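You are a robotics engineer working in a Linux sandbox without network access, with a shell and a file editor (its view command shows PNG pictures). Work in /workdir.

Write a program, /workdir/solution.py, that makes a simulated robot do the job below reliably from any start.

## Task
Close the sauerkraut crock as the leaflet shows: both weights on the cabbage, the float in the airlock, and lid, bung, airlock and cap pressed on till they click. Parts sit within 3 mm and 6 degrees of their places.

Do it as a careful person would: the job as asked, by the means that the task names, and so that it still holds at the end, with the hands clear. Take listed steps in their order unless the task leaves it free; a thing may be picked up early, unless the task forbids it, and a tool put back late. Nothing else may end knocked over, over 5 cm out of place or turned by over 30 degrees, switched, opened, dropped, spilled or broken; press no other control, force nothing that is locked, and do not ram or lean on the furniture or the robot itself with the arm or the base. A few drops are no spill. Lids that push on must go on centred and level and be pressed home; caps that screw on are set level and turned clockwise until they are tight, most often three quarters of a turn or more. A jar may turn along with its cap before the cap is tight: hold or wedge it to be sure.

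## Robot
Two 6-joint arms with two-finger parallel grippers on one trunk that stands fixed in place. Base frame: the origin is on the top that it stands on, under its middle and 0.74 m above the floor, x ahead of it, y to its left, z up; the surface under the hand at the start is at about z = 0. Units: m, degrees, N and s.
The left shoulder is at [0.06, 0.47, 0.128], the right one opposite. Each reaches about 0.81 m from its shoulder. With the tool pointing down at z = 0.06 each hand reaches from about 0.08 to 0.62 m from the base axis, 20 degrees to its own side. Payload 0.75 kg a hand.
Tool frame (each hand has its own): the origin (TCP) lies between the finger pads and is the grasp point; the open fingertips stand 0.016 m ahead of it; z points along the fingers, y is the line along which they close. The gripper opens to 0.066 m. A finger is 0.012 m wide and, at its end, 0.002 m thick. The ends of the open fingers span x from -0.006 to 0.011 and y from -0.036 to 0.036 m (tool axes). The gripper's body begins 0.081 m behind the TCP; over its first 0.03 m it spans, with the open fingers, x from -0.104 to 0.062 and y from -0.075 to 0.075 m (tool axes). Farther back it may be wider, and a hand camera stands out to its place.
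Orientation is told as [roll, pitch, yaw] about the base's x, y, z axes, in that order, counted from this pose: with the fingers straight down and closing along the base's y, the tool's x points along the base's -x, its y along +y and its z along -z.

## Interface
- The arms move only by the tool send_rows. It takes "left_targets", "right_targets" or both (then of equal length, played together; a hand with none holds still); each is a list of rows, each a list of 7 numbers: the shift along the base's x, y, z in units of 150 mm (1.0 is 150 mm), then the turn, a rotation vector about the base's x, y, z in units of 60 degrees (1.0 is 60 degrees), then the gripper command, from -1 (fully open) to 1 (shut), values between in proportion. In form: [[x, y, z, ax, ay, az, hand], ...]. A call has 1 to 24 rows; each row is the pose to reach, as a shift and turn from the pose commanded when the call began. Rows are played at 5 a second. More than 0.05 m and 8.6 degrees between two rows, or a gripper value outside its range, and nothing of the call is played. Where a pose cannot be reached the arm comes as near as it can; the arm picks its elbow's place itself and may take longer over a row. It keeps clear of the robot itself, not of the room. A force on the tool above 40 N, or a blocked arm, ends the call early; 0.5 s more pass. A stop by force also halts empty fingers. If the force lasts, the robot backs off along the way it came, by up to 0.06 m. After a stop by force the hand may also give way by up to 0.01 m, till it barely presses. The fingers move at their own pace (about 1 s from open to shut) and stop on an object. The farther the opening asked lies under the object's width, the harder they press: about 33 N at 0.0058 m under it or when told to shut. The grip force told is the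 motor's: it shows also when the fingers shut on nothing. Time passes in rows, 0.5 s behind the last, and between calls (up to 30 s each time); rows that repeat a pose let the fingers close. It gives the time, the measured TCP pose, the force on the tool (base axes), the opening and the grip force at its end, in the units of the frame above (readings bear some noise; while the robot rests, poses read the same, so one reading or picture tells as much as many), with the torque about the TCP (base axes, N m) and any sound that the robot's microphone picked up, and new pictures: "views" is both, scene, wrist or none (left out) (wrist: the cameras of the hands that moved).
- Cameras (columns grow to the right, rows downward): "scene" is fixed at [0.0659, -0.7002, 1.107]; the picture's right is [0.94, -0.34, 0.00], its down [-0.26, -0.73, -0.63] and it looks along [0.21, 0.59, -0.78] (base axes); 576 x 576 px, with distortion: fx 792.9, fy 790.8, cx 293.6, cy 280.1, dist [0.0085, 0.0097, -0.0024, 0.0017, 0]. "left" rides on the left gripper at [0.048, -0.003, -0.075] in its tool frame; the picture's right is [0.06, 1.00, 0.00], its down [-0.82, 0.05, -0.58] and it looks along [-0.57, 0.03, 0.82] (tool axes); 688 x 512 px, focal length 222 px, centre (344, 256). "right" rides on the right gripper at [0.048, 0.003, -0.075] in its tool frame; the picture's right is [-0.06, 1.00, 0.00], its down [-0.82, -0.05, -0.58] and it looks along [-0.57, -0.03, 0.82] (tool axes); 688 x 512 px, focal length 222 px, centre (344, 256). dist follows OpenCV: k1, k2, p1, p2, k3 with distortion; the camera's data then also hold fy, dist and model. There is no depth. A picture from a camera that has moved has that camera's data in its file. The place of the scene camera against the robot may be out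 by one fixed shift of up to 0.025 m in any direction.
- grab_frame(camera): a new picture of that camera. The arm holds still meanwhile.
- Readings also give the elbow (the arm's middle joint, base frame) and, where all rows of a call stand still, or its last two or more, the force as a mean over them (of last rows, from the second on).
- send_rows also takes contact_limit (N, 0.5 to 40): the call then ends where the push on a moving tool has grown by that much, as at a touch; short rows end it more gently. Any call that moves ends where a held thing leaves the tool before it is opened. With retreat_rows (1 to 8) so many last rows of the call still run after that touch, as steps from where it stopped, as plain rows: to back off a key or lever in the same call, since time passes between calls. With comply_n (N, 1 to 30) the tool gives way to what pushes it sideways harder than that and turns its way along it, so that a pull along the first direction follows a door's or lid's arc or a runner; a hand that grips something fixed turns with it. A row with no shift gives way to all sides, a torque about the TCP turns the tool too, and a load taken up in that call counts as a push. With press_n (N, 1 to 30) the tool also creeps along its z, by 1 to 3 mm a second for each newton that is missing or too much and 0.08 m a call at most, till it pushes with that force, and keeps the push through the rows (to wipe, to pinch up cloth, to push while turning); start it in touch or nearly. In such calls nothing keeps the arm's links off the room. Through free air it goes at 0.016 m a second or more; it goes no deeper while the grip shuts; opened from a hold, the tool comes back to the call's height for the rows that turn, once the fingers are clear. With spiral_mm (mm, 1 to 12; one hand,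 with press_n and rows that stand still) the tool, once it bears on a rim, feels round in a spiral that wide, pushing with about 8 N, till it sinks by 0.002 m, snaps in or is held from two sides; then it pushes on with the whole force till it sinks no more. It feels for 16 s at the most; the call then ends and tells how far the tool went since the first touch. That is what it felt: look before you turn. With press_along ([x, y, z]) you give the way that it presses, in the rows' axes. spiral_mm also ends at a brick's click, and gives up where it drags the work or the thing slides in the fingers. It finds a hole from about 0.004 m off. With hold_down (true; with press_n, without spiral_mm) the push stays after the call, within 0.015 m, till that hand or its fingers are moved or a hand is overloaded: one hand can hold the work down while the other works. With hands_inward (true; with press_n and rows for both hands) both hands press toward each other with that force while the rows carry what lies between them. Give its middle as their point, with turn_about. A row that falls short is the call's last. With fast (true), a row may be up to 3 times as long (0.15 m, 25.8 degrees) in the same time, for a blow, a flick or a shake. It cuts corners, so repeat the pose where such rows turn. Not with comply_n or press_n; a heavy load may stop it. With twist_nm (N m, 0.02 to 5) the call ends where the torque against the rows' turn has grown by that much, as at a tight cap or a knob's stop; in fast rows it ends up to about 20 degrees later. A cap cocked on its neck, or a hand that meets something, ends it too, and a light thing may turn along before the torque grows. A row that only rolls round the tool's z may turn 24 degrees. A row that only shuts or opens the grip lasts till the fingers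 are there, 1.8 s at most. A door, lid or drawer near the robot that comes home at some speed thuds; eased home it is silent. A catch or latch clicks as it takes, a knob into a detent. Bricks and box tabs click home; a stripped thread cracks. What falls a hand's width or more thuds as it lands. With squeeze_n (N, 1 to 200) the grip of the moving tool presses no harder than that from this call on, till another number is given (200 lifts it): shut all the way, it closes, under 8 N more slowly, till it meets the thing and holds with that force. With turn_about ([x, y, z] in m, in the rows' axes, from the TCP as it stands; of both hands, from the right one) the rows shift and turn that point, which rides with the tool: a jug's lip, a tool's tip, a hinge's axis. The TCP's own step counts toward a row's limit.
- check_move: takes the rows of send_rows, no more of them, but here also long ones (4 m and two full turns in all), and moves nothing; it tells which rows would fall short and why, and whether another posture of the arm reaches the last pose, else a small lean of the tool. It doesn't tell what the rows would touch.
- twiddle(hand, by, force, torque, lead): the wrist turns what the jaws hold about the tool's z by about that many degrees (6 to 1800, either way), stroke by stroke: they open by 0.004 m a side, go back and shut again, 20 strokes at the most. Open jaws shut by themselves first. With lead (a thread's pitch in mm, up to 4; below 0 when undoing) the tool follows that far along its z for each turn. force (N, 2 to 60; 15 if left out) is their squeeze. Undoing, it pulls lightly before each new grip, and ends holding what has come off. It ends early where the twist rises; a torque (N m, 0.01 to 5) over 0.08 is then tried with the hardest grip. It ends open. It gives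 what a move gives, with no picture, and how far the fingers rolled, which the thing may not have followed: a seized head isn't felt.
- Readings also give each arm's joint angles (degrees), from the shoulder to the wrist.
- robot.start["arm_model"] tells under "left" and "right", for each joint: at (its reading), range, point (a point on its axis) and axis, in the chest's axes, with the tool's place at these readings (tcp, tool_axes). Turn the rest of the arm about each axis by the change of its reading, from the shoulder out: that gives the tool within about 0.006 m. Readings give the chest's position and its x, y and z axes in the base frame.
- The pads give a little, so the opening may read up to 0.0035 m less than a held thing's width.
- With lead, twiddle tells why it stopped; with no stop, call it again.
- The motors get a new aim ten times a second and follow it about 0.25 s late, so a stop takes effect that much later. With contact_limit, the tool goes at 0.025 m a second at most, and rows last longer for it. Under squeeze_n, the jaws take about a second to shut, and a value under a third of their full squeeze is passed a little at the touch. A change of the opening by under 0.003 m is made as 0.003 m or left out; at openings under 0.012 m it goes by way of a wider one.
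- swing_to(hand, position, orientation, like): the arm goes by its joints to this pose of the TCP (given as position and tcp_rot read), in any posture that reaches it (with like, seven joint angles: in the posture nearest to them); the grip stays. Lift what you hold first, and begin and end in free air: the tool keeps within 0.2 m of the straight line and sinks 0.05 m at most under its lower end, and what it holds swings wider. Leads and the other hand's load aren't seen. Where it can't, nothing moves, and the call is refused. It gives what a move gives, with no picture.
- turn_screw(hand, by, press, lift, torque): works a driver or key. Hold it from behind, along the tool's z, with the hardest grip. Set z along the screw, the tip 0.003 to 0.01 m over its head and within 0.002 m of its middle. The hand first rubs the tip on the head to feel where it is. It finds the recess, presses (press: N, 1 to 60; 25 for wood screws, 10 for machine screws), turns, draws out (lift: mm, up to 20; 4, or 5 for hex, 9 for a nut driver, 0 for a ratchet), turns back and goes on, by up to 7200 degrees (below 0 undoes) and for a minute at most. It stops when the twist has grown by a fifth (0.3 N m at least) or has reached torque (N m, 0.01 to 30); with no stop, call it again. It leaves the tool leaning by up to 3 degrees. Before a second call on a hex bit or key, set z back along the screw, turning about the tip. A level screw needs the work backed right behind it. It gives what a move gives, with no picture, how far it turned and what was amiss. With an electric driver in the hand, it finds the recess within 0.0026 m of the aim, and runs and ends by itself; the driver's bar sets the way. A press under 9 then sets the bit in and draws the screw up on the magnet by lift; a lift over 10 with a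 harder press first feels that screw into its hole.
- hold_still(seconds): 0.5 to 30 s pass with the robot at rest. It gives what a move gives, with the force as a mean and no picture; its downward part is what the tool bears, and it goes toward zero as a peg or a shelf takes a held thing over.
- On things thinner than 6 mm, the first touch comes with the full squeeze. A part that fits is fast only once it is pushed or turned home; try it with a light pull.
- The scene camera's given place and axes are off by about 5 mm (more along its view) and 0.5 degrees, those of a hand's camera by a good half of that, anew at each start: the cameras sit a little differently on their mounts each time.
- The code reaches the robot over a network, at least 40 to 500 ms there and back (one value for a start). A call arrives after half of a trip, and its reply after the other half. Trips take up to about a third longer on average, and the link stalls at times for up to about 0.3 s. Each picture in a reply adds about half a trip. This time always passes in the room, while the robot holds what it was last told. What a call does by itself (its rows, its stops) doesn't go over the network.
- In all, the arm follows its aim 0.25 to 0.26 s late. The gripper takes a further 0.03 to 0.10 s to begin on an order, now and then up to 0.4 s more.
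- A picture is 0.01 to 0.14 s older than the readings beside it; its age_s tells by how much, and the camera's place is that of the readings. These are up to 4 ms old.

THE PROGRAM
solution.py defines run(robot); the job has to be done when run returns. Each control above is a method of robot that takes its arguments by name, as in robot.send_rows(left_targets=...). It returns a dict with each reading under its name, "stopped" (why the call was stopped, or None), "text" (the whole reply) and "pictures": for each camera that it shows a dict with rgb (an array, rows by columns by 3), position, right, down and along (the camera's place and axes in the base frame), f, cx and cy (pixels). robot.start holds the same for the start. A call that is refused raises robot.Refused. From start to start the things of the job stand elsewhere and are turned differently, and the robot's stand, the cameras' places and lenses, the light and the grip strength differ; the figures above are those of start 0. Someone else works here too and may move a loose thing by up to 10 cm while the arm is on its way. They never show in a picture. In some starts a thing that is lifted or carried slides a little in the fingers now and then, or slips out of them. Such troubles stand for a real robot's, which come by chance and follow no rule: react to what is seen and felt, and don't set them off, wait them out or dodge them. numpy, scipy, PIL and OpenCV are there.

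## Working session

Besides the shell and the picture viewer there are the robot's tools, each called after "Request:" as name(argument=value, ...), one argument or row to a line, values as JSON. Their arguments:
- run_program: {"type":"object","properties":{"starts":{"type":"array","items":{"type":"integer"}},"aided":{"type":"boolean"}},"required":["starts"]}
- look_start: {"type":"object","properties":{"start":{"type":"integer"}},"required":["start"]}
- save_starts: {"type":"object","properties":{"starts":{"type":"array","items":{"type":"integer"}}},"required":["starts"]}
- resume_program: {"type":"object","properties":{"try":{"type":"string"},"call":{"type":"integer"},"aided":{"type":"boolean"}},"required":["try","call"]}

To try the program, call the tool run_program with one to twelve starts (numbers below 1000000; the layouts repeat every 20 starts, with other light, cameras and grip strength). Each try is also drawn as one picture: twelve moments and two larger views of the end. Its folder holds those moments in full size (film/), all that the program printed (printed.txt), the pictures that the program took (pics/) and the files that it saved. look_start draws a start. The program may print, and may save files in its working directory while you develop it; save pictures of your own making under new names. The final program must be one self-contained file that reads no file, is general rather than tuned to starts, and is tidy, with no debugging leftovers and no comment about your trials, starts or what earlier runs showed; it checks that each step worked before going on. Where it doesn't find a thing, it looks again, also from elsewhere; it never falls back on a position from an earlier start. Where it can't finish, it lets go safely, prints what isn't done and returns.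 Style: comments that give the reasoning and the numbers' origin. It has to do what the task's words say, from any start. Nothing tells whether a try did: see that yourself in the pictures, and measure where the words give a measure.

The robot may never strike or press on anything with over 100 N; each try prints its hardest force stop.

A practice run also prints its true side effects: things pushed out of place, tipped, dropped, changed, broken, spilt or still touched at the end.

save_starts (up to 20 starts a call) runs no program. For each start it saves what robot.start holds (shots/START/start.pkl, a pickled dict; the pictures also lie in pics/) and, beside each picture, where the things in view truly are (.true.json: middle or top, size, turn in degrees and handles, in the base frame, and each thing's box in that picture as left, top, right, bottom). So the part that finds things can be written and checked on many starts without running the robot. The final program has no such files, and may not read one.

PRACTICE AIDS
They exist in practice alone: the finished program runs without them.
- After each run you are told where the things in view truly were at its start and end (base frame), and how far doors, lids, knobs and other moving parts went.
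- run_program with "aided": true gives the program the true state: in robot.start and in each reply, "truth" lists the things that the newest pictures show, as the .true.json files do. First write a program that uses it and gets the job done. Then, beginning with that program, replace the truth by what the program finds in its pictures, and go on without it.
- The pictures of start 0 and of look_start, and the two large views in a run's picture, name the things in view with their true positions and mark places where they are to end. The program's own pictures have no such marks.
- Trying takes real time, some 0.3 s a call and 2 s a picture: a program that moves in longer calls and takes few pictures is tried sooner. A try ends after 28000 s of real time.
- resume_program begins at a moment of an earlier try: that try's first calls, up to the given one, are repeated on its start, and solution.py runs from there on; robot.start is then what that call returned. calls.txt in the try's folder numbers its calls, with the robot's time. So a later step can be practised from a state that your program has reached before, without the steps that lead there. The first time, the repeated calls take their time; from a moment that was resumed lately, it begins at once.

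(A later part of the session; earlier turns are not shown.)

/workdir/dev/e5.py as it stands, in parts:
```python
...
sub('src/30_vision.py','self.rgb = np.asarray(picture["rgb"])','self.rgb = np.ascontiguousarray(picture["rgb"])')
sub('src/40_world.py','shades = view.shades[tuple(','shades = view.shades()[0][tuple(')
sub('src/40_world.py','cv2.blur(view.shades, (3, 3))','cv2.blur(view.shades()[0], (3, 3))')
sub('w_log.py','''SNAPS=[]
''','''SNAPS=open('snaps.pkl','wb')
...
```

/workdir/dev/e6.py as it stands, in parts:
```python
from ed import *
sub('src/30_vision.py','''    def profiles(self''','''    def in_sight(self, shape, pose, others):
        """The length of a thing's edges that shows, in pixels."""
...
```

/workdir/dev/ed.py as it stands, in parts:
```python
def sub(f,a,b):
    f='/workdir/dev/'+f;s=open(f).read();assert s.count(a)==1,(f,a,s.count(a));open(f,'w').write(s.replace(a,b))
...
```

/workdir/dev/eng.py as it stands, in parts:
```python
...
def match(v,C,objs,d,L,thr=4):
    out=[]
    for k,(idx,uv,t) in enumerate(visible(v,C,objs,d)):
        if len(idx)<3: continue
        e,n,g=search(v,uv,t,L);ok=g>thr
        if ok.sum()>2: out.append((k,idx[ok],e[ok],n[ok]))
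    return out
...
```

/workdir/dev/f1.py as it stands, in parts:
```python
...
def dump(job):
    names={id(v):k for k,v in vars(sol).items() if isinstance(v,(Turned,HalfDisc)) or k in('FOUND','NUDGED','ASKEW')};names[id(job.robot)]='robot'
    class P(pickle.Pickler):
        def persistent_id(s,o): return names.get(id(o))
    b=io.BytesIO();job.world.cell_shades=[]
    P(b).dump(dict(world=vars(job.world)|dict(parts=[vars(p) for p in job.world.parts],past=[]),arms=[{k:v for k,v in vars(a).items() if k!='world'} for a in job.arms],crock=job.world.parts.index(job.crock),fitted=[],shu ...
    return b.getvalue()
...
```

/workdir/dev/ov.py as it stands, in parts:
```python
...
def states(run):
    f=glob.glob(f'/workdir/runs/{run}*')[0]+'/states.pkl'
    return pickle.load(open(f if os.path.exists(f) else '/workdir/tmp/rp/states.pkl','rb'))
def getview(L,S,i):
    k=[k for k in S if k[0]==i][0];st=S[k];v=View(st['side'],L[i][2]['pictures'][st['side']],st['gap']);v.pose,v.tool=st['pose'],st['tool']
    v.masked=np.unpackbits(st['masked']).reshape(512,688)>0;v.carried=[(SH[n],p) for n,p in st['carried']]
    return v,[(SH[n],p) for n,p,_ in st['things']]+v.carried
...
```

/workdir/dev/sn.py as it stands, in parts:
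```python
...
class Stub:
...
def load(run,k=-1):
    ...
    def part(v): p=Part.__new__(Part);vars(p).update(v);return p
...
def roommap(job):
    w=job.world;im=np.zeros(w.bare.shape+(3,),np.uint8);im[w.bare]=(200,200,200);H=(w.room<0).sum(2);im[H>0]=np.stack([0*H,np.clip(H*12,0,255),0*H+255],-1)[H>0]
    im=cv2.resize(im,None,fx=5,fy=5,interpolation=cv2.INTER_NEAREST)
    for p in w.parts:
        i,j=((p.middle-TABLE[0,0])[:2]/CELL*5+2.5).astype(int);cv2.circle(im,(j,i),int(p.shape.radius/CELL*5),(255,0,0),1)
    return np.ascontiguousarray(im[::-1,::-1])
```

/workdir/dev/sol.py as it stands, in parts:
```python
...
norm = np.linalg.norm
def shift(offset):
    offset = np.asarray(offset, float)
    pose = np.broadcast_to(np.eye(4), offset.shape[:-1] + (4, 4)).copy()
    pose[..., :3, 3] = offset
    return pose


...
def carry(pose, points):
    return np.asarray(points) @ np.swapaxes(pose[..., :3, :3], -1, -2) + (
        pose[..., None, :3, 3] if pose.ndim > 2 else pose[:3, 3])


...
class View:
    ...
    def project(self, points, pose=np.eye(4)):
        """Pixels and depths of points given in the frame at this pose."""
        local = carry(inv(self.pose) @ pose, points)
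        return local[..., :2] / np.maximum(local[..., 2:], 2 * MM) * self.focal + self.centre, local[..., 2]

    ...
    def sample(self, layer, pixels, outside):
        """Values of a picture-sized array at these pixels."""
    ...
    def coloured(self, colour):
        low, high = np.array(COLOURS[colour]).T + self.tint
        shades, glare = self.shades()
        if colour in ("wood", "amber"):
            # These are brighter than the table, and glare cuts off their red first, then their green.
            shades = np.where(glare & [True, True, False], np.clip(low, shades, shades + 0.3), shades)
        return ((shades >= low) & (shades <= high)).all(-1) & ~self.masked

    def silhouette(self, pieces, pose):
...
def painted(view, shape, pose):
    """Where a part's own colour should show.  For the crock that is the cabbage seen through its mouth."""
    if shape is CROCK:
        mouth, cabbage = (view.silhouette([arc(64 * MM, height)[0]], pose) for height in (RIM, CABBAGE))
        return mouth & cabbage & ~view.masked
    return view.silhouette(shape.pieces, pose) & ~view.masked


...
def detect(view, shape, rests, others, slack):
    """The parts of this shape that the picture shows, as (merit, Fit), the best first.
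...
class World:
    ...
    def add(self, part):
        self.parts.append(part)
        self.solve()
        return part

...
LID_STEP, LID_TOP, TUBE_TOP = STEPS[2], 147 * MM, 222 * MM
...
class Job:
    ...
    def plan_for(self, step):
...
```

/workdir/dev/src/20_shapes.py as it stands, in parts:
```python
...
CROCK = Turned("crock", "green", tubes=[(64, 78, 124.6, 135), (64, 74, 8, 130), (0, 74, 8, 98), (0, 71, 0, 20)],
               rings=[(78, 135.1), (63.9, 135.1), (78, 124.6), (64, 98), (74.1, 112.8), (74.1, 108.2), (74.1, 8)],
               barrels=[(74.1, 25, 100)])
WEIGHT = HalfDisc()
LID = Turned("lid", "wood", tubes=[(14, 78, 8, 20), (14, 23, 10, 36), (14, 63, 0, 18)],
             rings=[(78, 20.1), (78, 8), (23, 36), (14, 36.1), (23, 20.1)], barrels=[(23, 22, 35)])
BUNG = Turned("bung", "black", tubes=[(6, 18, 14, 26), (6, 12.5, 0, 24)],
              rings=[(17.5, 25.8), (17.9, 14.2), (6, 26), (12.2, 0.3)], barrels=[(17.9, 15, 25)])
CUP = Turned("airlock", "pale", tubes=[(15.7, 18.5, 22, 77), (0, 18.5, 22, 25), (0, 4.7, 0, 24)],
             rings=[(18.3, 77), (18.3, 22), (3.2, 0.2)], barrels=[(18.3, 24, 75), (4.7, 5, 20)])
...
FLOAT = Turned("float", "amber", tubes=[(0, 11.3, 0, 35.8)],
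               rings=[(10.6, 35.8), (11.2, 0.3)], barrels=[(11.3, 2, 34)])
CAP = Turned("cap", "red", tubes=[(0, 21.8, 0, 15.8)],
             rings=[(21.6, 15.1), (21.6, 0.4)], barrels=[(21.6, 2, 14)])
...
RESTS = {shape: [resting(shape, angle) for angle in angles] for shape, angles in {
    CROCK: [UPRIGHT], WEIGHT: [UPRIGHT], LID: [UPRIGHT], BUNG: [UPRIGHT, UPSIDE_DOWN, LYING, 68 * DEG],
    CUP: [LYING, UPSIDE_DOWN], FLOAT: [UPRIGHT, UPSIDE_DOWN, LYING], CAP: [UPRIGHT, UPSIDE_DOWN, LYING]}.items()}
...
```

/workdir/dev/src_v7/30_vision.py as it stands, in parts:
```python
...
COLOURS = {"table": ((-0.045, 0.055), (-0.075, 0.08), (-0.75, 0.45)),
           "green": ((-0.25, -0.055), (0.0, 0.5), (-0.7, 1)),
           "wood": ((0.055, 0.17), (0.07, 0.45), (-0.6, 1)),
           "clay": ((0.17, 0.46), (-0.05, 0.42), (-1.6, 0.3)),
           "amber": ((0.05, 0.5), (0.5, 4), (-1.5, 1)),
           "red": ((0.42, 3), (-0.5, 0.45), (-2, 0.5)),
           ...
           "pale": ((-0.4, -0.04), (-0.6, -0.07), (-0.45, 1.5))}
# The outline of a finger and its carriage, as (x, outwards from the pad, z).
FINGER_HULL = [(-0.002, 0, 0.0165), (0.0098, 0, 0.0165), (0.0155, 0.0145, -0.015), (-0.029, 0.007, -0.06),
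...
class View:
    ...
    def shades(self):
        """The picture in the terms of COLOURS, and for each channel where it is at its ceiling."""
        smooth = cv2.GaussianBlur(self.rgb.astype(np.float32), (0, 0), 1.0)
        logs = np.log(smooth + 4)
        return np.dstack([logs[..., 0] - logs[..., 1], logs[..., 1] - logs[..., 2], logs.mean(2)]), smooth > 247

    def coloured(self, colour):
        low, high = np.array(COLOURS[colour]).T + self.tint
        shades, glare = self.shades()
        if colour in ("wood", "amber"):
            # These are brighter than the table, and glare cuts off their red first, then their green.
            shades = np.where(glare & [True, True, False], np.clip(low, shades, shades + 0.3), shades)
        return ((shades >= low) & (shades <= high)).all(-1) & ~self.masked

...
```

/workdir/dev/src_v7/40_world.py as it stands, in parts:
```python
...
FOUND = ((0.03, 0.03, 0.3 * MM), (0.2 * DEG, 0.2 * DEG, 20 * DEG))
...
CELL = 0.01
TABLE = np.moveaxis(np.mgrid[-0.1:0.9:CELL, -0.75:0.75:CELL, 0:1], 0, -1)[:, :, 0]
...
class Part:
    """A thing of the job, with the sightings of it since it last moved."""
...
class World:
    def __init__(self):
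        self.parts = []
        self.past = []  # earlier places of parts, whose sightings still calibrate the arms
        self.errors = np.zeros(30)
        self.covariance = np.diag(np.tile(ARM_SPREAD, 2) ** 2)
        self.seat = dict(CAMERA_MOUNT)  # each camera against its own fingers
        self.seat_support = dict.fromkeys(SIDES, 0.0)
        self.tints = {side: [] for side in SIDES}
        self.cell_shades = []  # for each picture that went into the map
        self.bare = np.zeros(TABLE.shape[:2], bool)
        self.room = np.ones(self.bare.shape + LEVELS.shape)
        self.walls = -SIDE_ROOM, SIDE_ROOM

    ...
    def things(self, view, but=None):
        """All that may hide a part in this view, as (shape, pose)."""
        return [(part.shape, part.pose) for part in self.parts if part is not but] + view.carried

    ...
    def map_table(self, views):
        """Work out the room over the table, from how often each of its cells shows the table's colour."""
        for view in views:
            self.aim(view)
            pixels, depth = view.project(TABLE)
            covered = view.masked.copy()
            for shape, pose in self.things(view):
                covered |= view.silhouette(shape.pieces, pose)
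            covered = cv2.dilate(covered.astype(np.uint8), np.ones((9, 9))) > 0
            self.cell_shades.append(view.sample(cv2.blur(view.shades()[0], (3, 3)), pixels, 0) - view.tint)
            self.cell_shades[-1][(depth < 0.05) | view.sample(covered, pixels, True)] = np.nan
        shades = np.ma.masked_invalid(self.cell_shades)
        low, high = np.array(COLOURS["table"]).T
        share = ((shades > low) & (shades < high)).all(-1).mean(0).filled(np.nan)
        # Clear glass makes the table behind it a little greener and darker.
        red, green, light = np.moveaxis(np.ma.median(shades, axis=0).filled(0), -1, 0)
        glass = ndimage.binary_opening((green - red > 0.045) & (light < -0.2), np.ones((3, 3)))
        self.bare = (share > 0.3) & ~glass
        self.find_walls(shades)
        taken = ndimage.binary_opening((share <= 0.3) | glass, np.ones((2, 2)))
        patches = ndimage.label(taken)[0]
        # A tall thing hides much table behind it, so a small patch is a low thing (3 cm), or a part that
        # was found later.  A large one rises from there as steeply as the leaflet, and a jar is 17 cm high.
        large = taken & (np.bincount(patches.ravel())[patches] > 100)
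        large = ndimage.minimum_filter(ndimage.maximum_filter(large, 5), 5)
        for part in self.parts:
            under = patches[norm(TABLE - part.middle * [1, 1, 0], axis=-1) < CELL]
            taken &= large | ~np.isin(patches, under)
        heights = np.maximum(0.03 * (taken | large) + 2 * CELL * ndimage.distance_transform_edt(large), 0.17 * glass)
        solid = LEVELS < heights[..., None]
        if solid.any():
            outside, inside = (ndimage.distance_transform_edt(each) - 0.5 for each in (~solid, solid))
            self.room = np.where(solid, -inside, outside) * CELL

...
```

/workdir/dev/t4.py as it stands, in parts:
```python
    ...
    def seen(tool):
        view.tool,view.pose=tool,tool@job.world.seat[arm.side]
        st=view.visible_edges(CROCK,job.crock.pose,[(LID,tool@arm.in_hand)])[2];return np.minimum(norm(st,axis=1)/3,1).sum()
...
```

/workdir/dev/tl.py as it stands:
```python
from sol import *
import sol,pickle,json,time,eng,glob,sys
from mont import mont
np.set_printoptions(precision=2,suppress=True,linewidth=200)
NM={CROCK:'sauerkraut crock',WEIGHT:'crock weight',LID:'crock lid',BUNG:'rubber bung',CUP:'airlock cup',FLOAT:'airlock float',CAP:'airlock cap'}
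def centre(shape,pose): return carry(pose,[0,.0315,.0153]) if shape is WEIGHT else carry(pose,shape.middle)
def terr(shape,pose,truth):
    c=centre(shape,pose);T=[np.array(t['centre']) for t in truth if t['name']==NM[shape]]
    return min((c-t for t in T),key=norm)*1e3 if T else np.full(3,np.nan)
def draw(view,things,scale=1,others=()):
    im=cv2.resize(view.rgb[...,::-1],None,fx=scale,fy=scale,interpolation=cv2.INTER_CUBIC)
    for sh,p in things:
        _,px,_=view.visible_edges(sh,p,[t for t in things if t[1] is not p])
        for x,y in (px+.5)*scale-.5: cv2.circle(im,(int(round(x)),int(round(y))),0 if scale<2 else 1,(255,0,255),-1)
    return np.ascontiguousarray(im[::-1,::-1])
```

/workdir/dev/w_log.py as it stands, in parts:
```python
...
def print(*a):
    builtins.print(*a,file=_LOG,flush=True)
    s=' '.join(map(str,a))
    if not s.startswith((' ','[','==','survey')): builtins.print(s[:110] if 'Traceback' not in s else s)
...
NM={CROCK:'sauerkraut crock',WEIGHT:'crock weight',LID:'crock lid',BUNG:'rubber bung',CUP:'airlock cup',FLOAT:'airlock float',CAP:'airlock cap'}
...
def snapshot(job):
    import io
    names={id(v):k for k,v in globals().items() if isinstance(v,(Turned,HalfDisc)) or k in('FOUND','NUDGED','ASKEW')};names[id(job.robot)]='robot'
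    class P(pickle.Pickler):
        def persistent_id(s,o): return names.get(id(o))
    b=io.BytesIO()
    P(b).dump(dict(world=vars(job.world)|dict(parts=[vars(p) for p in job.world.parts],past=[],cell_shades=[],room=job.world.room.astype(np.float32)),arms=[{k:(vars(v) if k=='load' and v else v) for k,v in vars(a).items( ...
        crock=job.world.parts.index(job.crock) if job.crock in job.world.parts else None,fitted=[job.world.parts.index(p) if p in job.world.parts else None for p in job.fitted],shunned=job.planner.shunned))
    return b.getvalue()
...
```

View /workdir/tmp/m.png

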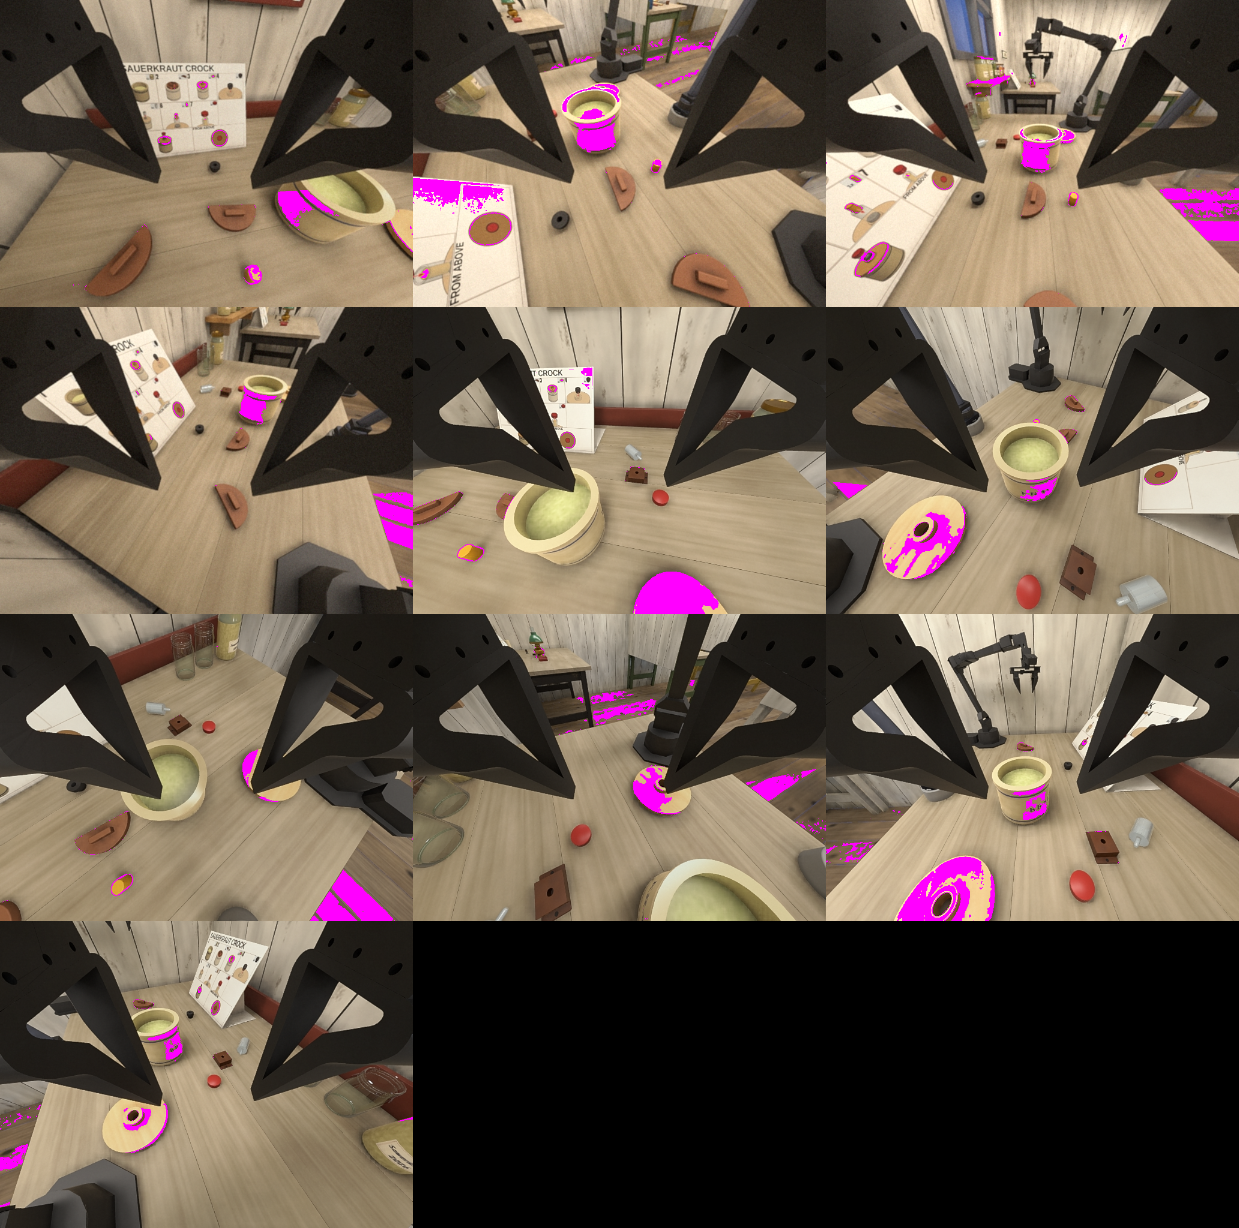

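```bash
cd /workdir/dev; cat > w3.py <<'EOF'
from sn import *
import ov,os
out=[]
for r in sorted(glob.glob('/workdir/runs/02[4-9]*')+glob.glob('/workdir/runs/03*')):
    if not os.path.exists(r+'/states.pkl'): continue
    run=r.split('/')[-1];L=pickle.load(open(r+'/log.pkl','rb'));S=ov.states(run);job=load(run,0);w=job.world
    T=[t for l in L if l[2].get('truth') for t in l[2]['truth'] if t['name']=='crock lid'][0]
    V=[]
    for k in S:
        if k[0]>job.call or k[0]==0: continue
        p=L[k[0]][2]['pictures'][k[1]];png=p['rgb'];p['rgb']=cv2.imdecode(png,1)[...,::-1].copy()
        v,th=ov.getview(L,S,k[0]);v.tint=np.median(w.tints[v.side],axis=0)
        V.append((k[0],v,th))
    pickle.dump((V,T,L[0][2]['truth']),open(f'/workdir/tmp/sv_{run}.pkl','wb'))
    s=''
    for i,v,th in V:
        lid=[p for sh,p in th if sh is LID];pose=lid[0] if lid else shift(np.array(T['centre'])*[1,1,0]+[.002,.001,0])
        m=painted(v,LID,pose)
        for sh,p in th:
            if sh is CROCK: m&=~v.silhouette(CROCK.pieces,p)
        if m.sum()<4000: continue
        s+=f' {v.side[0]}{v.coloured("wood")[m].mean():.2f}'
        if '396' in run: print(i,np.percentile(v.rgb[m],[10,50,90],axis=0).T.tolist(),v.rgb.reshape(-1,3).max(0))
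    print(run,s)
EOF
python w3.py
```

```text
024_start209  l0.83 l0.89 r0.95 r0.92 r0.98 r0.93 r0.92
024_start210  l0.88 l0.92 r0.95 r0.95 r0.92 r0.92 r0.89
024_start211  l0.91 r0.97 r0.93 r0.96 r0.93 r0.92
024_start212  l0.86 r0.94 r0.91 r0.88 r0.93 r0.91 r0.38
024_start214  r0.94 r0.92 r0.92 r0.87 r0.88
024_start216  r0.96 r0.91 r0.91 r0.90 r0.88
024_start233  r0.95 r0.90 r0.96
024_start237  l0.61 l0.88 r0.76 r0.36 r0.88 r0.45 r0.33
024_start248  l0.26 l0.32 r0.91 r0.89 r0.90 r0.89 r0.89
024_start255  l0.85 r0.94 r0.90 r0.95 r0.90 r0.91
024_start259  r0.96 r0.92 r0.95 r0.97 r0.89
024_start278  l0.95 r0.96 r0.96 r0.96 r1.00 r0.93
025_start300  l0.20 l0.84 r0.92 r0.89 r0.95 r0.80 r0.89
025_start301  r0.95 r0.89 r0.87 r0.89 r0.86
025_start302  l0.85 l0.89 r0.97 r0.95 r0.96 r0.95 r0.95 r0.94
025_start303  l0.87 l0.89 r0.94 r0.94 r0.96 r0.91 r0.92
025_start304  l0.89 l0.90 r0.96 r0.93 r0.96 r0.92 r0.91
025_start305  r0.88 r0.79 r0.20 r0.81
025_start306  r0.97 r0.95
025_start307  r1.00 r0.87 r0.93 r0.86 r0.91 r0.88
025_start309  l0.62 l0.85 r0.94 r0.81 r0.98 r0.92 r0.78
025_start311  l0.93 r0.97 r0.95 r0.96 r0.95 r0.95
025_start317  l0.59 l0.87 r0.79 r0.51 r0.94 r0.89 r0.90
026_start328  l0.89 l0.89 r0.96 r0.94 r0.96 r0.92 r0.95
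026_start330  l0.85 l0.86 r0.94 r0.77 r0.91 r0.90 r0.89
026_start331  l0.92 r0.97 r0.95 r0.96 r0.95 r0.95
026_start332  l0.87 r0.97 r0.95 r0.96 r0.96 r0.95 r0.95
026_start333  r0.95 r0.91 r0.95
026_start334  r0.96 r0.91 r0.94 r0.91 r0.89
026_start335  l0.84 l0.92 r0.95 r0.93 r0.96 r0.93 r0.94
026_start336  r0.99 r0.92 r0.94 r0.90 r0.93
026_start338  l0.93 r0.93 r0.94 r0.97 r0.83 r0.93
026_start339  r0.96 r0.93 r0.93 r0.97 r0.89
026_start348  l0.88 l0.87 r0.96 r0.94 r0.95 r0.93 r0.92
026_start351  l0.93 r0.97 r0.95 r0.96 r0.95 r0.95
027_start300  l0.20 l0.85 r0.93 r0.89 r0.95 r0.79 r0.89
027_start304  l0.88 l0.89 r0.95 r0.93 r0.96 r0.92 r0.91
027_start305  r0.87 r0.79 r0.20 r0.80
027_start307  r0.87 r0.93 r0.86 r0.91 r0.89
027_start333  r0.94 r0.90 r0.95
027_start334  r0.95 r0.91 r0.94 r0.91 r0.88
027_start336  r1.00 r0.92 r0.93 r0.90 r0.93
027_start339  r0.96 r0.93 r0.93 r0.97 r0.90
028_start368  l0.27 l0.30 r0.72 r0.43 r0.93 r0.49 r0.13
028_start369  l0.83 l0.92 r0.94 r0.92 r0.99 r0.92 r0.93
028_start370  l0.89 l0.90 r0.95 r0.96 r0.97 r0.93 r0.95
028_start371  l0.93 r0.97 r0.95 r0.97 r0.95 r0.96
028_start372  l0.88 r0.97 r0.96 r0.97 r0.97 r0.95 r0.96
028_start373  r0.94 r0.97
028_start374  r0.96 r0.93 r0.92 r0.91 r0.63
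028_start375  l0.87 l0.90 r0.94 r0.93 r0.96 r0.93 r0.95
028_start376  r0.99 r0.91 r0.91 r0.90 r0.92
028_start377  l0.84 l0.91 r0.96 r0.91 r0.96 r0.92 r0.93
028_start378  l0.86 l0.90 r0.97 r0.96 r0.96 r0.99 r0.94
028_start379  r0.95 r0.90 r0.94 r0.91 r0.70
029_start360  l0.78 l0.84 r0.92 r0.90 r0.87 r0.90 r0.89
029_start361  r0.96 r0.95 r0.95 r0.92 r0.90
029_start362  l0.87 l0.88 r0.97 r0.96 r0.97 r0.96 r0.95 r0.96
029_start363  l0.88 l0.90 r0.95 r0.95 r0.96 r0.94 r0.94
029_start364  l0.84 l0.86 r0.72 r0.92 r0.95 r0.90 r0.89
029_start365  r0.94 r0.84 r0.86
029_start366  r0.97 r0.95
029_start367  r0.40 r0.89 r0.70 r0.84
029_start372  l0.89 r0.97 r0.96 r0.96 r0.97 r0.95 r0.96
029_start392  l0.90 r0.97 r0.95 r0.96 r0.96 r0.95 r0.96
029_start393  r0.93 r0.96
029_start398  l0.91 l0.95 r0.97 r0.96 r0.97 r0.98 r0.93
030_start380  l0.89 l0.89 r0.95 r0.95 r0.97 r0.93 r0.95
030_start381  r0.96 r0.95 r0.95 r0.95 r0.98
030_start382  l0.84 l0.86 r0.94 r0.93 r0.97 r0.92 r0.83 r0.89
030_start383  l0.88 l0.88 r0.96 r0.95 r0.96 r0.95 r0.96
030_start384  l0.89 l0.90 r0.95 r0.95 r0.96 r0.93 r0.95
030_start385  r0.93 r0.85 r0.82
030_start386  r0.96 r0.94
030_start387  r0.87 r0.93 r0.85 r0.89 r0.89
030_start388  l0.89 l0.89 r0.97 r0.95 r0.96 r0.94 r0.95
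030_start389  l0.79 l0.91 r0.94 r0.92 r0.98 r0.93 r0.93
19 [[216.0, 229.0, 235.0], [176.0, 188.0, 197.0], [117.0, 125.0, 135.0]] [255 255 255]
22 [[164.0, 237.0, 243.0], [130.0, 201.0, 215.0], [86.0, 141.0, 156.0]] [253 246 236]
27 [[112.0, 212.0, 219.0], [83.0, 177.0, 191.0], [50.0, 121.0, 137.0]] [239 236 227]
30 [[138.0, 247.0, 254.0], [103.0, 214.0, 230.0], [63.700000000000045, 153.0, 170.0]] [255 255 251]
32 [[124.0, 231.0, 234.0], [93.0, 204.0, 210.0], [61.0, 146.0, 154.0]] [246 245 246]
030_start396  r0.94 r0.30 r0.53 r0.59 r0.14
030_start399  r0.92 r0.34 r0.71 r0.17 r0.20
```

```bash
cd /workdir/dev; cat > w4.py <<'EOF'
# per survey: in how many views each part is detected
from sn import *
import os
only=sys.argv[2].split(',') if len(sys.argv)>2 else None
F=sorted(glob.glob('/workdir/tmp/sv_*.pkl'));seen=set();G=[]
for f in F[::-1]:
    k=f.split('start')[1]
    if k not in seen: seen.add(k);G.append(f)
G=G[::-1][int(sys.argv[1])::2]
SH={s.name:s for s in NM};order=[CROCK,LID,WEIGHT,CAP,BUNG,FLOAT,CUP]
for f in G:
    V,T,_=pickle.load(open(f,'rb'));s=f[-16:-4]
    th=[(SH[sh.name],p) for sh,p in V[-1][2]]
    if not any(sh is LID for sh,p in th): th.append((LID,shift(np.array(T['centre'])*[1,1,0]+[.002,.001,0])))
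    for n,shape in enumerate(order):
        if only and shape.name not in only: continue
        mine=[carry(p,shape.middle) for sh,p in th if sh is shape];others=[(sh,p) for sh,p in th if order.index(sh)<n];good=[[] for m in mine];bad=[]
        for i,v,_ in V:
            for merit,r in detect(v,shape,RESTS[shape][:1],others,(.003,.015)):
                d=[norm(carry(r.pose,shape.middle)-m) for m in mine]
                if d and min(d)<.02: good[int(np.argmin(d))].append((i,merit))
                else: bad.append(merit)
        s+=f' | {shape.name[:3]} '+','.join(f'{len({i for i,m in g})}({max([m for i,m in g],default=0):.2f})' for g in good)+(f' F{len(bad)}({max(bad):.2f})' if bad else '')
    print(s,flush=True)
EOF
(timeout 560 python w4.py 0 > /workdir/tmp/w4a.txt 2>&1 &); timeout 560 python w4.py 1 > /workdir/tmp/w4b.txt 2>&1; sleep 15; sort /workdir/tmp/w4a.txt /workdir/tmp/w4b.txt | cut -c10-
```

```text
209 | cro 6(1.90) | lid 6(1.99) | wei 6(1.94),3(1.90) F1(1.38) | cap 7(1.91) | bun 6(1.88) | flo 5(1.78) | air 3(1.83)
210 | cro 9(1.95) | lid 9(1.97) | wei 6(1.94),5(1.93) F3(1.41) | cap 7(1.90) | bun 4(1.78) | flo 4(1.79) | air 1(1.53) F2(1.86)
211 | cro 6(1.87) | lid 7(1.98) | wei 7(1.94),6(1.90) F1(1.33) | cap 6(1.89) | bun 3(1.83) | flo 2(1.75) | air 3(1.71) F1(1.62)
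212 | cro 5(1.89) | lid 6(1.95) | wei 7(1.95),4(1.94) F1(1.43) | cap 7(1.93) F1(1.27) | bun 4(1.86) | flo 5(1.81) | air 3(1.85) F3(1.37)
214 | cro 6(1.97) | lid 6(1.93) F1(1.66) | wei 8(1.93),7(1.89) F1(1.39) | cap 5(1.91) | bun 10(1.82) | flo 2(1.74) | air 4(1.81) F4(1.64)
216 | cro 7(1.85) | lid 5(1.85) | wei 7(1.93),6(1.95) F3(1.43) | cap 6(1.94) | bun 6(1.82) | flo 4(1.80) | air 3(1.76) F2(1.82)
233 | cro 8(1.93) | lid 4(1.98) | wei 8(1.93),3(1.92) | cap 7(1.87) | bun 5(1.90) | flo 2(1.77) | air 2(1.84) F1(1.40)
237 | cro 3(1.80) | lid 3(1.82) | wei 5(1.93),3(1.90) F2(1.55) | cap 7(1.90) F1(1.19) | bun 6(1.89) | flo 6(1.81) | air 8(1.79)
248 | cro 6(1.88) | lid 6(1.93) | wei 4(1.87),2(1.94) F4(1.41) | cap 7(1.88) | bun 9(1.87) | flo 1(1.79) | air 2(1.79) F2(1.79)
255 | cro 8(1.95) | lid 6(1.98) | wei 6(1.95),5(1.93) F2(1.39) | cap 7(1.92) | bun 4(1.92) | flo 4(1.73) | air 7(1.87) F1(1.74)
259 | cro 8(1.94) | lid 5(1.93) | wei 9(1.94),5(1.93) F2(1.46) | cap 2(1.86) | bun 6(1.91) | flo 2(1.72) | air 3(1.84) F3(1.78)
278 | cro 7(1.89) | lid 7(1.95) | wei 6(1.95),8(1.93) F1(1.43) | cap 5(1.88) | bun 4(1.84) | flo 2(1.78) | air 2(1.81) F2(1.72)
301 | cro 6(1.91) | lid 6(1.97) | wei 8(1.94),6(1.93) F3(1.50) | cap 4(1.85) | bun 3(1.93) | flo 2(1.70) | air 2(1.77) F1(1.90)
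302 | cro 8(1.93) | lid 9(1.97) | wei 7(1.93),7(1.95) F2(1.51) | cap 4(1.94) | bun 7(1.88) | flo 5(1.82) | air 1(1.64) F6(1.88)
303 | cro 8(1.96) | lid 9(1.96) F1(1.55) | wei 9(1.94),6(1.91) F2(1.47) | cap 7(1.92) F1(1.24) | bun 9(1.85) | flo 6(1.82) | air 3(1.81) F2(1.80)
306 | cro 6(1.94) | lid 6(1.91) | wei 10(1.92),7(1.94) F1(1.19) | cap 4(1.89) | bun 7(1.83) | flo 3(1.76) | air 7(1.79) F1(1.78)
309 | cro 6(1.90) | lid 7(1.98) F1(1.54) | wei 7(1.96),4(1.92) F3(1.25) | cap 7(1.91) | bun 7(1.84) | flo 4(1.74) | air 3(1.84)
311 | cro 8(1.94) | lid 7(1.99) | wei 7(1.94),6(1.90) F3(1.44) | cap 6(1.93) | bun 4(1.86) | flo 4(1.75) | air 3(1.84) F1(1.80)
317 | cro 4(1.82) | lid 5(1.89) | wei 3(1.93),3(1.94) F4(1.84) | cap 7(1.92) F1(1.37) | bun 5(1.91) F1(1.34) | flo 7(1.82) | air 7(1.79) F2(1.71)
328 | cro 6(1.86) | lid 9(1.97) | wei 4(1.88),2(1.93) F3(1.42) | cap 7(1.89) F1(1.53) | bun 9(1.82) | flo 3(1.75) | air 4(1.79)
330 | cro 10(1.97) | lid 9(1.97) F1(1.64) | wei 7(1.93),3(1.94) F3(1.50) | cap 7(1.93) F1(1.25) | bun 4(1.83) | flo 3(1.77) | air 3(1.86) F1(1.39)
331 | cro 8(1.92) | lid 7(1.98) | wei 7(1.94),5(1.92) F3(1.40) | cap 6(1.91) | bun 3(1.86) | flo 4(1.76) | air 5(1.75)
332 | cro 9(1.95) | lid 7(1.96) | wei 7(1.94),3(1.94) F2(1.59) | cap 7(1.90) F1(1.28) | bun 3(1.85) | flo 6(1.80) | air 3(1.85) F4(1.63)
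335 | cro 8(1.95) | lid 7(1.99) | wei 6(1.95),5(1.91) F3(1.49) | cap 7(1.93) | bun 5(1.87) | flo 4(1.73) | air 7(1.86) F1(1.81)
338 | cro 7(1.92) | lid 9(1.96) | wei 7(1.96),8(1.94) F3(1.48) | cap 5(1.89) | bun 4(1.88) | flo 2(1.81) | air 3(1.72) F1(1.47)
348 | cro 6(1.87) | lid 9(1.97) | wei 5(1.91),2(1.95) F6(1.46) | cap 7(1.94) | bun 10(1.86) | flo 2(1.79) | air 4(1.84) F1(1.31)
351 | cro 8(1.94) | lid 7(1.98) | wei 7(1.96),6(1.92) F2(1.52) | cap 6(1.93) | bun 4(1.89) | flo 5(1.79) | air 5(1.79)
300 | cro 6(1.91) | lid 8(1.94) | wei 6(1.91),3(1.92) F3(1.40) | cap 3(1.87) | bun 4(1.84) | flo 1(1.64) | air 4(1.85) F2(1.42)
304 | cro 9(1.95) | lid 8(1.99) | wei 7(1.93),5(1.90) | cap 5(1.86) F1(1.36) | bun 8(1.87) | flo 6(1.81) | air 4(1.86) F3(1.62)
305 | cro 9(1.91) | lid 4(1.87) F1(1.74) | wei 9(1.95),4(1.92) F2(1.67) | cap 8(1.91) F1(1.23) | bun 4(1.91) | flo 7(1.84) | air 8(1.84) F1(1.59)
307 | cro 9(1.95) | lid 4(1.92) F1(1.39) | wei 6(1.87),3(1.90) | cap 6(1.90) | bun 7(1.82) | flo 4(1.79) | air 6(1.90) F1(1.61)
333 | cro 8(1.96) | lid 3(1.96) | wei 8(1.92),3(1.91) F2(1.46) | cap 8(1.85) | bun 4(1.91) | flo 2(1.78) | air 2(1.76)
334 | cro 6(1.94) | lid 6(1.89) | wei 9(1.94),7(1.92) F2(1.37) | cap 5(1.90) | bun 10(1.82) | flo 2(1.79) | air 5(1.84) F3(1.66)
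336 | cro 9(1.92) | lid 4(1.91) | wei 7(1.94),6(1.93) F1(1.35) | cap 6(1.91) | bun 6(1.82) | flo 4(1.83) | air 3(1.81) F3(1.82)
339 | cro 8(1.90) | lid 5(1.89) | wei 9(1.94),4(1.93) F4(1.58) | cap 2(1.86) | bun 6(1.87) | flo 2(1.70) | air 5(1.83)
368 | cro 6(1.89) | lid 2(1.85) | wei 4(1.90),2(1.94) F3(1.37) | cap 7(1.88) | bun 10(1.85) | flo 2(1.76) | air 4(1.81) F2(1.82)
369 | cro 8(1.90) | lid 7(1.92) | wei 7(1.94),4(1.92) F2(1.44) | cap 7(1.91) | bun 6(1.87) | flo 4(1.75) | air 3(1.81) F1(1.46)
370 | cro 9(1.93) | lid 9(1.99) | wei 7(1.93),4(1.94) F1(1.40) | cap 7(1.88) | bun 4(1.83) | flo 3(1.79) | air 2(1.76)
371 | cro 9(1.88) | lid 7(1.97) | wei 7(1.92),6(1.91) F2(1.45) | cap 6(1.92) | bun 3(1.86) | flo 3(1.74) | air 4(1.76) F1(1.61)
373 | cro 9(1.95) | lid 4(1.98) F1(1.41) | wei 8(1.92),3(1.91) F1(1.39) | cap 8(1.84) | bun 5(1.91) | flo 2(1.80) | air 2(1.77)
374 | cro 7(1.96) | lid 6(1.91) F1(1.52) | wei 9(1.93),7(1.90) F1(1.36) | cap 5(1.91) | bun 10(1.87) | flo 2(1.72) | air 6(1.75) F2(1.80)
375 | cro 8(1.94) | lid 7(1.98) | wei 6(1.92),5(1.94) F4(1.42) | cap 7(1.92) | bun 5(1.89) | flo 4(1.71) | air 7(1.87) F1(1.65)
376 | cro 9(1.93) | lid 4(1.91) | wei 7(1.93),5(1.96) F2(1.54) | cap 6(1.93) | bun 7(1.84) | flo 4(1.83) | air 3(1.81) F2(1.84)
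377 | cro 3(1.83) | lid 7(1.89) | wei 4(1.94),2(1.91) F2(1.35) | cap 7(1.90) F1(1.34) | bun 5(1.92) | flo 8(1.83) | air 8(1.83)
378 | cro 7(1.90) | lid 9(1.93) | wei 8(1.94),6(1.93) | cap 5(1.90) | bun 4(1.85) | flo 2(1.79) | air 3(1.86) F1(1.59)
379 | cro 8(1.90) | lid 5(1.91) | wei 9(1.94),5(1.93) F2(1.46) | cap 2(1.86) | bun 6(1.90) | flo 2(1.67) | air 4(1.84) F1(1.74)
360 | cro 6(1.93) | lid 9(1.95) | wei 6(1.94),3(1.94) F3(1.41) | cap 3(1.85) | bun 4(1.89) | flo 2(1.74) | air 4(1.87) F1(1.24)
361 | cro 9(1.91) | lid 6(1.97) | wei 8(1.94),5(1.91) F2(1.46) | cap 4(1.87) | bun 2(1.72) | flo 2(1.73) | air 3(1.72) F1(1.28)
362 | cro 8(1.91) | lid 9(1.97) | wei 7(1.93),6(1.93) F2(1.35) | cap 5(1.94) F1(1.25) | bun 7(1.89) | flo 4(1.82) | air 5(1.80) F3(1.80)
363 | cro 8(1.87) | lid 9(1.98) | wei 9(1.93),6(1.94) F1(1.42) | cap 7(1.92) F1(1.51) | bun 9(1.87) | flo 7(1.78) | air 3(1.80) F3(1.84)
364 | cro 7(1.90) | lid 6(1.91) | wei 7(1.92),5(1.91) | cap 4(1.82) | bun 8(1.77) | flo 6(1.81) | air 4(1.76) F4(1.61)
365 | cro 9(1.90) | lid 5(1.89) | wei 9(1.96),4(1.90) F1(1.60) | cap 8(1.91) | bun 5(1.90) | flo 7(1.82) | air 6(1.86) F4(1.70)
366 | cro 6(1.89) | lid 7(1.91) | wei 10(1.95),7(1.94) F3(1.52) | cap 4(1.91) | bun 7(1.88) | flo 3(1.77) | air 6(1.80) F4(1.77)
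367 | cro 9(1.96) | lid 2(1.87) F1(1.56) | wei 6(1.95),3(1.92) F1(1.45) | cap 6(1.89) | bun 7(1.88) | flo 4(1.82) | air 5(1.88)
372 | cro 9(1.93) | lid 7(1.94) | wei 7(1.91),4(1.94) F2(1.44) | cap 7(1.92) F1(1.29) | bun 2(1.87) | flo 6(1.83) | air 5(1.89) F4(1.72)
392 | cro 9(1.93) | lid 7(1.97) | wei 7(1.95),4(1.94) F1(1.49) | cap 7(1.91) F1(1.19) | bun 4(1.86) | flo 6(1.80) | air 4(1.86) F3(1.58)
393 | cro 9(1.94) | lid 3(1.98) | wei 8(1.94),3(1.92) F1(1.49) | cap 8(1.88) | bun 4(1.91) | flo 2(1.82) | air 2(1.75)
398 | cro 7(1.93) | lid 9(1.95) | wei 7(1.93),7(1.93) F1(1.16) | cap 5(1.90) | bun 3(1.86) | flo 2(1.78) | air 3(1.76) F1(1.30)
380 | cro 9(1.92) | lid 9(1.96) | wei 6(1.94),3(1.93) F1(1.46) | cap 4(1.87) | bun 4(1.86) | flo 2(1.70) | air 4(1.88) F2(1.63)
381 | cro 9(1.92) | lid 6(1.96) | wei 8(1.93),5(1.91) F2(1.46) | cap 3(1.86) F1(1.24) | bun 2(1.72) | flo 2(1.70) | air 3(1.71) F1(1.74)
382 | cro 7(1.92) | lid 8(1.95) F1(1.68) | wei 8(1.93),6(1.91) F3(1.40) | cap 5(1.93) F1(1.32) | bun 7(1.89) | flo 4(1.82) | air 0(0.00) F7(1.78)
383 | cro 8(1.94) | lid 9(1.99) | wei 9(1.93),6(1.91) F1(1.29) | cap 7(1.93) F1(1.41) | bun 9(1.89) | flo 7(1.79) | air 3(1.84) F3(1.80)
384 | cro 9(1.96) | lid 8(1.99) | wei 7(1.92),5(1.88) | cap 5(1.87) F1(1.28) | bun 7(1.86) | flo 6(1.80) | air 4(1.84) F3(1.58)
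385 | cro 8(1.88) | lid 5(1.84) | wei 9(1.95),4(1.89) F2(1.58) | cap 9(1.89) F1(1.20) | bun 5(1.90) | flo 7(1.81) | air 8(1.88) F2(1.52)
386 | cro 6(1.95) | lid 6(1.93) | wei 10(1.94),7(1.95) F1(1.44) | cap 4(1.92) | bun 6(1.83) | flo 3(1.70) | air 7(1.79) F2(1.89)
387 | cro 10(1.95) | lid 5(1.91) | wei 6(1.90),3(1.92) | cap 6(1.88) | bun 7(1.84) | flo 4(1.79) | air 5(1.86) F2(1.38)
388 | cro 6(1.86) | lid 9(1.96) | wei 5(1.89),2(1.94) F2(1.41) | cap 7(1.89) | bun 9(1.85) | flo 2(1.75) | air 3(1.84) F2(1.81)
389 | cro 6(1.90) | lid 7(1.91) | wei 7(1.96),3(1.94) F3(1.44) | cap 7(1.93) | bun 6(1.88) | flo 4(1.85) | air 3(1.82) F1(1.35)
396 | cro 8(1.91) | lid 0(0.00) F1(1.70) | wei 7(1.94),5(1.94) F1(1.46) | cap 6(1.93) | bun 6(1.81) | flo 3(1.83) | air 4(1.82) F2(1.87)
399 | cro 5(1.90) | lid 3(1.89) | wei 9(1.94),5(1.93) F3(1.39) | cap 2(1.85) | bun 6(1.91) F1(1.16) | flo 4(1.72) | air 5(1.84)
```

```bash
cd /workdir/runs; cat 02[0-9]*/detail.txt 03*/detail.txt | grep '^Setback' | sed 's/row [0-9]*/row N/' | cut -c1-100 | sort | uniq -c | sort -rn; grep -l "crock isn't" */detail.txt
```

```text
     16 Setback: the left arm was stopped: stopped in row N (left hand): the held thing left the tool; the c
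     13 Setback: the weight isn't where it was
     13 Setback: the bung isn't where it was
     12 Setback: the float is nowhere to be seen
     11 Setback: the left arm was stopped: the held thing left the tool
     10 Setback: there is no place to lay the cap down
     10 Setback: the right arm was stopped: the held thing left the tool
      8 Setback: the right arm was stopped: stopped in row N (right hand): the held thing left the tool; the
      8 Setback: the float isn't where it was
      7 Setback: the left arm was stopped: stopped in row N (left hand): the arm was blocked (upper arm on s
      6 Setback: the lid lies where neither hand can take it to its place
      6 Setback: the bung is nowhere to be seen
      6 Setback: neither hand can take the weight to its place
      6 Setback: neither hand can take the cap to its place
      6 Setback: neither hand can take the airlock to its place
      5 Setback: the crock isn't where it was
      4 Setback: the weight doesn't go all the way in
      3 Setback: the lid isn't where it was
      2 Setback: the cap is upside down
      2 Setback: the airlock lies the other way round
      2 Setback: the airlock isn't where it was
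      1 Setback: the float is upside down
      1 Setback: the cap isn't where it was
024_start237/detail.txt
024_start248/detail.txt
025_start308/detail.txt
029_start367/detail.txt
```

```bash
cd /workdir/dev; cat > /workdir/tmp/e.py <<'EOF'
from ed import *
sub('src/30_vision.py','''        """The picture in the terms of COLOURS, and for each channel where it is at its ceiling."""
        smooth = cv2.GaussianBlur(self.rgb.astype(np.float32), (0, 0), 1.0)
        logs = np.log(smooth + 4)
        return np.dstack([logs[..., 0] - logs[..., 1], logs[..., 1] - logs[..., 2], logs.mean(2)]), smooth > 247
''','''        """The picture in the terms of COLOURS, and where its green is at the ceiling."""
        smooth = cv2.GaussianBlur(self.rgb.astype(np.float32), (0, 0), 1.0)
        red, green, blue = np.moveaxis(np.log(smooth + 4), -1, 0)
        return np.dstack([red - green, green - blue, (red + green + blue) / 3]), smooth[..., 1] > 247
''')
sub('src/30_vision.py','''            # These are brighter than the table, and glare cuts off their red first, then their green.
            shades = np.where(glare & [True, True, False], np.clip(low, shades, shades + 0.3), shades)
''','''            # These are brighter than the table, and strong light cuts off their red first, then their green.
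            cut = np.dstack([glare | (shades[..., 2] > self.tint[2] + BRIGHT), glare, glare & False])
            shades = np.where(cut, np.clip(low, shades, shades + 0.3), shades)
''')
sub('src/30_vision.py','''# The outline of a finger and its carriage''','''BRIGHT = 0.05
# The outline of a finger and its carriage''')
EOF
PYTHONPATH=. python /workdir/tmp/e.py; ./build.sh; (timeout 560 python w4.py 0 lid,float > /workdir/tmp/w5a.txt 2>&1 &); timeout 560 python w4.py 1 lid,float > /workdir/tmp/w5b.txt 2>&1; sleep 10; cat > w5.py <<'EOF'
import sys,re
def rd(tag,nm):
    D={}
    for f in (f'/workdir/tmp/{tag}a.txt',f'/workdir/tmp/{tag}b.txt'):
        for l in open(f):
            p=l.strip().split(' | ');D[p[0][-3:]]=[x[4:] for x in p[1:] if x.startswith(nm)][0]
    return D
for nm in sys.argv[1].split(','):
    R=[rd(t,nm) for t in sys.argv[2:]]
    for r in R:
        n=[int(re.match(r'\d+',v).group()) for v in r.values()];F=[float(x) for v in r.values() for x in re.findall(r'F\d+\((.*?)\)',v)]
        print(nm,'mean',round(sum(n)/len(n),2),'lowest',sorted(n)[:12],'false',len(F),sorted(F)[::-1][:8])
EOF
python w5.py lid,flo w4 w5
```

```text
lid mean 6.37 lowest [0, 2, 2, 3, 3, 3, 3, 4, 4, 4, 4, 4] false 11 [1.74, 1.7, 1.68, 1.66, 1.64, 1.56, 1.55, 1.54]
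lid mean 6.76 lowest [3, 3, 4, 4, 4, 4, 4, 4, 5, 5, 5, 5] false 14 [1.78, 1.73, 1.69, 1.67, 1.65, 1.64, 1.57, 1.53]
flo mean 3.74 lowest [1, 1, 2, 2, 2, 2, 2, 2, 2, 2, 2, 2] false 0 []
flo mean 3.74 lowest [1, 1, 2, 2, 2, 2, 2, 2, 2, 2, 2, 2] false 0 []
```

```bash
cd /workdir/dev; cat > /workdir/tmp/e.py <<'EOF'
from ed import *
sub('src/30_vision.py','''            # These are brighter than the table, and strong light cuts off their red first, then their green.
            cut = np.dstack([glare | (shades[..., 2] > self.tint[2] + BRIGHT), glare, glare & False])
            shades = np.where(cut, np.clip(low, shades, shades + 0.3), shades)
''','''            # Strong light cuts off their red wherever they outshine the table, and in glare their green too.
            low = low - 0.3 * np.dstack([glare | (shades[..., 2] > self.tint[2]), glare, 0 * glare])
''')
sub('src/30_vision.py','''BRIGHT = 0.05
''','')
EOF
PYTHONPATH=. python /workdir/tmp/e.py; ./build.sh; (timeout 560 python w4.py 0 lid,float > /workdir/tmp/w6a.txt 2>&1 &); timeout 560 python w4.py 1 lid,float > /workdir/tmp/w6b.txt 2>&1; sleep 10; python w5.py lid,flo w4 w5 w6; grep -h 'F[0-9]' /workdir/tmp/w6?.txt
```

```text
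lid mean 6.37 lowest [0, 2, 2, 3, 3, 3, 3, 4, 4, 4, 4, 4] false 11 [1.74, 1.7, 1.68, 1.66, 1.64, 1.56, 1.55, 1.54]
lid mean 6.76 lowest [3, 3, 4, 4, 4, 4, 4, 4, 5, 5, 5, 5] false 14 [1.78, 1.73, 1.69, 1.67, 1.65, 1.64, 1.57, 1.53]
lid mean 6.76 lowest [3, 3, 4, 4, 4, 4, 4, 4, 5, 5, 5, 5] false 11 [1.78, 1.7, 1.68, 1.66, 1.64, 1.57, 1.53, 1.52]
flo mean 3.74 lowest [1, 1, 2, 2, 2, 2, 2, 2, 2, 2, 2, 2] false 0 []
flo mean 3.74 lowest [1, 1, 2, 2, 2, 2, 2, 2, 2, 2, 2, 2] false 0 []
flo mean 3.74 lowest [1, 1, 2, 2, 2, 2, 2, 2, 2, 2, 2, 2] false 0 []
024_start211 | lid 7(1.98) F1(1.45) | flo 2(1.75)
024_start214 | lid 6(1.95) F1(1.66) | flo 2(1.74)
024_start248 | lid 8(1.96) F1(1.38) | flo 1(1.79)
025_start303 | lid 9(1.98) F1(1.78) | flo 6(1.82)
025_start309 | lid 7(1.99) F1(1.53) | flo 4(1.74)
026_start330 | lid 9(1.99) F1(1.64) | flo 3(1.77)
028_start374 | lid 6(1.92) F1(1.52) | flo 2(1.72)
030_start382 | lid 8(1.97) F1(1.70) | flo 4(1.82)
030_start396 | lid 4(1.92) F1(1.68) | flo 3(1.83)
028_start373 | lid 4(1.98) F1(1.31) | flo 2(1.80)
029_start367 | lid 4(1.95) F1(1.57) | flo 4(1.82)
```

```bash
cd /workdir/dev; cat > /workdir/tmp/e.py <<'EOF'
from ed import *
sub('src/40_world.py','''            pixels, depth = view.project(TABLE)
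            covered = view.masked.copy()
            for shape, pose in self.things(view):
                covered |= view.silhouette(shape.pieces, pose)
            covered = cv2.dilate(covered.astype(np.uint8), np.ones((9, 9))) > 0
            self.cell_shades.append(view.sample(cv2.blur(view.shades()[0], (3, 3)), pixels, 0) - view.tint)
            self.cell_shades[-1][(depth < 0.05) | view.sample(covered, pixels, True)] = np.nan
        shades = np.ma.masked_invalid(self.cell_shades)
''','''            pixels = view.project(TABLE)[0]
            self.cell_shades[view] = view.sample(cv2.blur(view.shades()[0], (3, 3)), pixels, 0) - view.tint
        # The parts are left out of the earlier pictures too: one that is found late mustn't stay an obstacle.
        for view, shades in self.cell_shades.items():
            pixels, depth = view.project(TABLE)
            covered = view.masked.copy()
            for shape, pose in self.things(view):
                covered |= view.silhouette(shape.pieces, pose)
            covered = cv2.dilate(covered.astype(np.uint8), np.ones((9, 9))) > 0
            shades[(depth < 0.05) | view.sample(covered, pixels, True)] = np.nan
        shades = np.ma.masked_invalid(list(self.cell_shades.values()))
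''')
sub('src/40_world.py','''        # A tall thing hides much table behind it, so a small patch is a low thing (3 cm), or a part that
        # was found later.  A large one rises from there as steeply as the leaflet, and a jar is 17 cm high.
''','''        # A tall thing hides much table behind it, so a small patch is a low thing (3 cm).
        # A large one rises from there as steeply as the leaflet, and a jar is 17 cm high.
''')
sub('src/40_world.py','''        for part in self.parts:
            under = patches[norm(TABLE - part.middle * [1, 1, 0], axis=-1) < CELL]
            taken &= large | ~np.isin(patches, under)
''','')
sub('src/40_world.py','self.cell_shades = []  # for each picture that went into the map','self.cell_shades = {}  # for each view that went into the map')
sub('w_log.py','cell_shades=[]','cell_shades={}')
EOF
PYTHONPATH=. python /workdir/tmp/e.py; ./build.sh; cat > w6.py <<'EOF'
# lid missed in the survey, found later: is the map cleared?
from sn import *
run='030_start396';V,T,_=pickle.load(open(f'/workdir/tmp/sv_{run}.pkl','rb'))
job=load(run);w=job.world;w.cell_shades={};w.solve=lambda:None;old=load(run,0).world.parts;now=w.parts
for i,v,th in V: v.carried=[]
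w.parts=old;w.map_table([v for i,v,th in V]);a=roommap(job)
w.parts=now+[Part(LID,shift([.184,-.306,0]),FOUND)];t=time.time();w.map_table([]);print(time.time()-t);b=roommap(job)
print(job.plan_for(LID_STEP).cost)
cv2.imwrite('/workdir/tmp/room.png',np.hstack([a,b]))
EOF
python w6.py
```

```text
0.18621444702148438
0.42716664435351437
```

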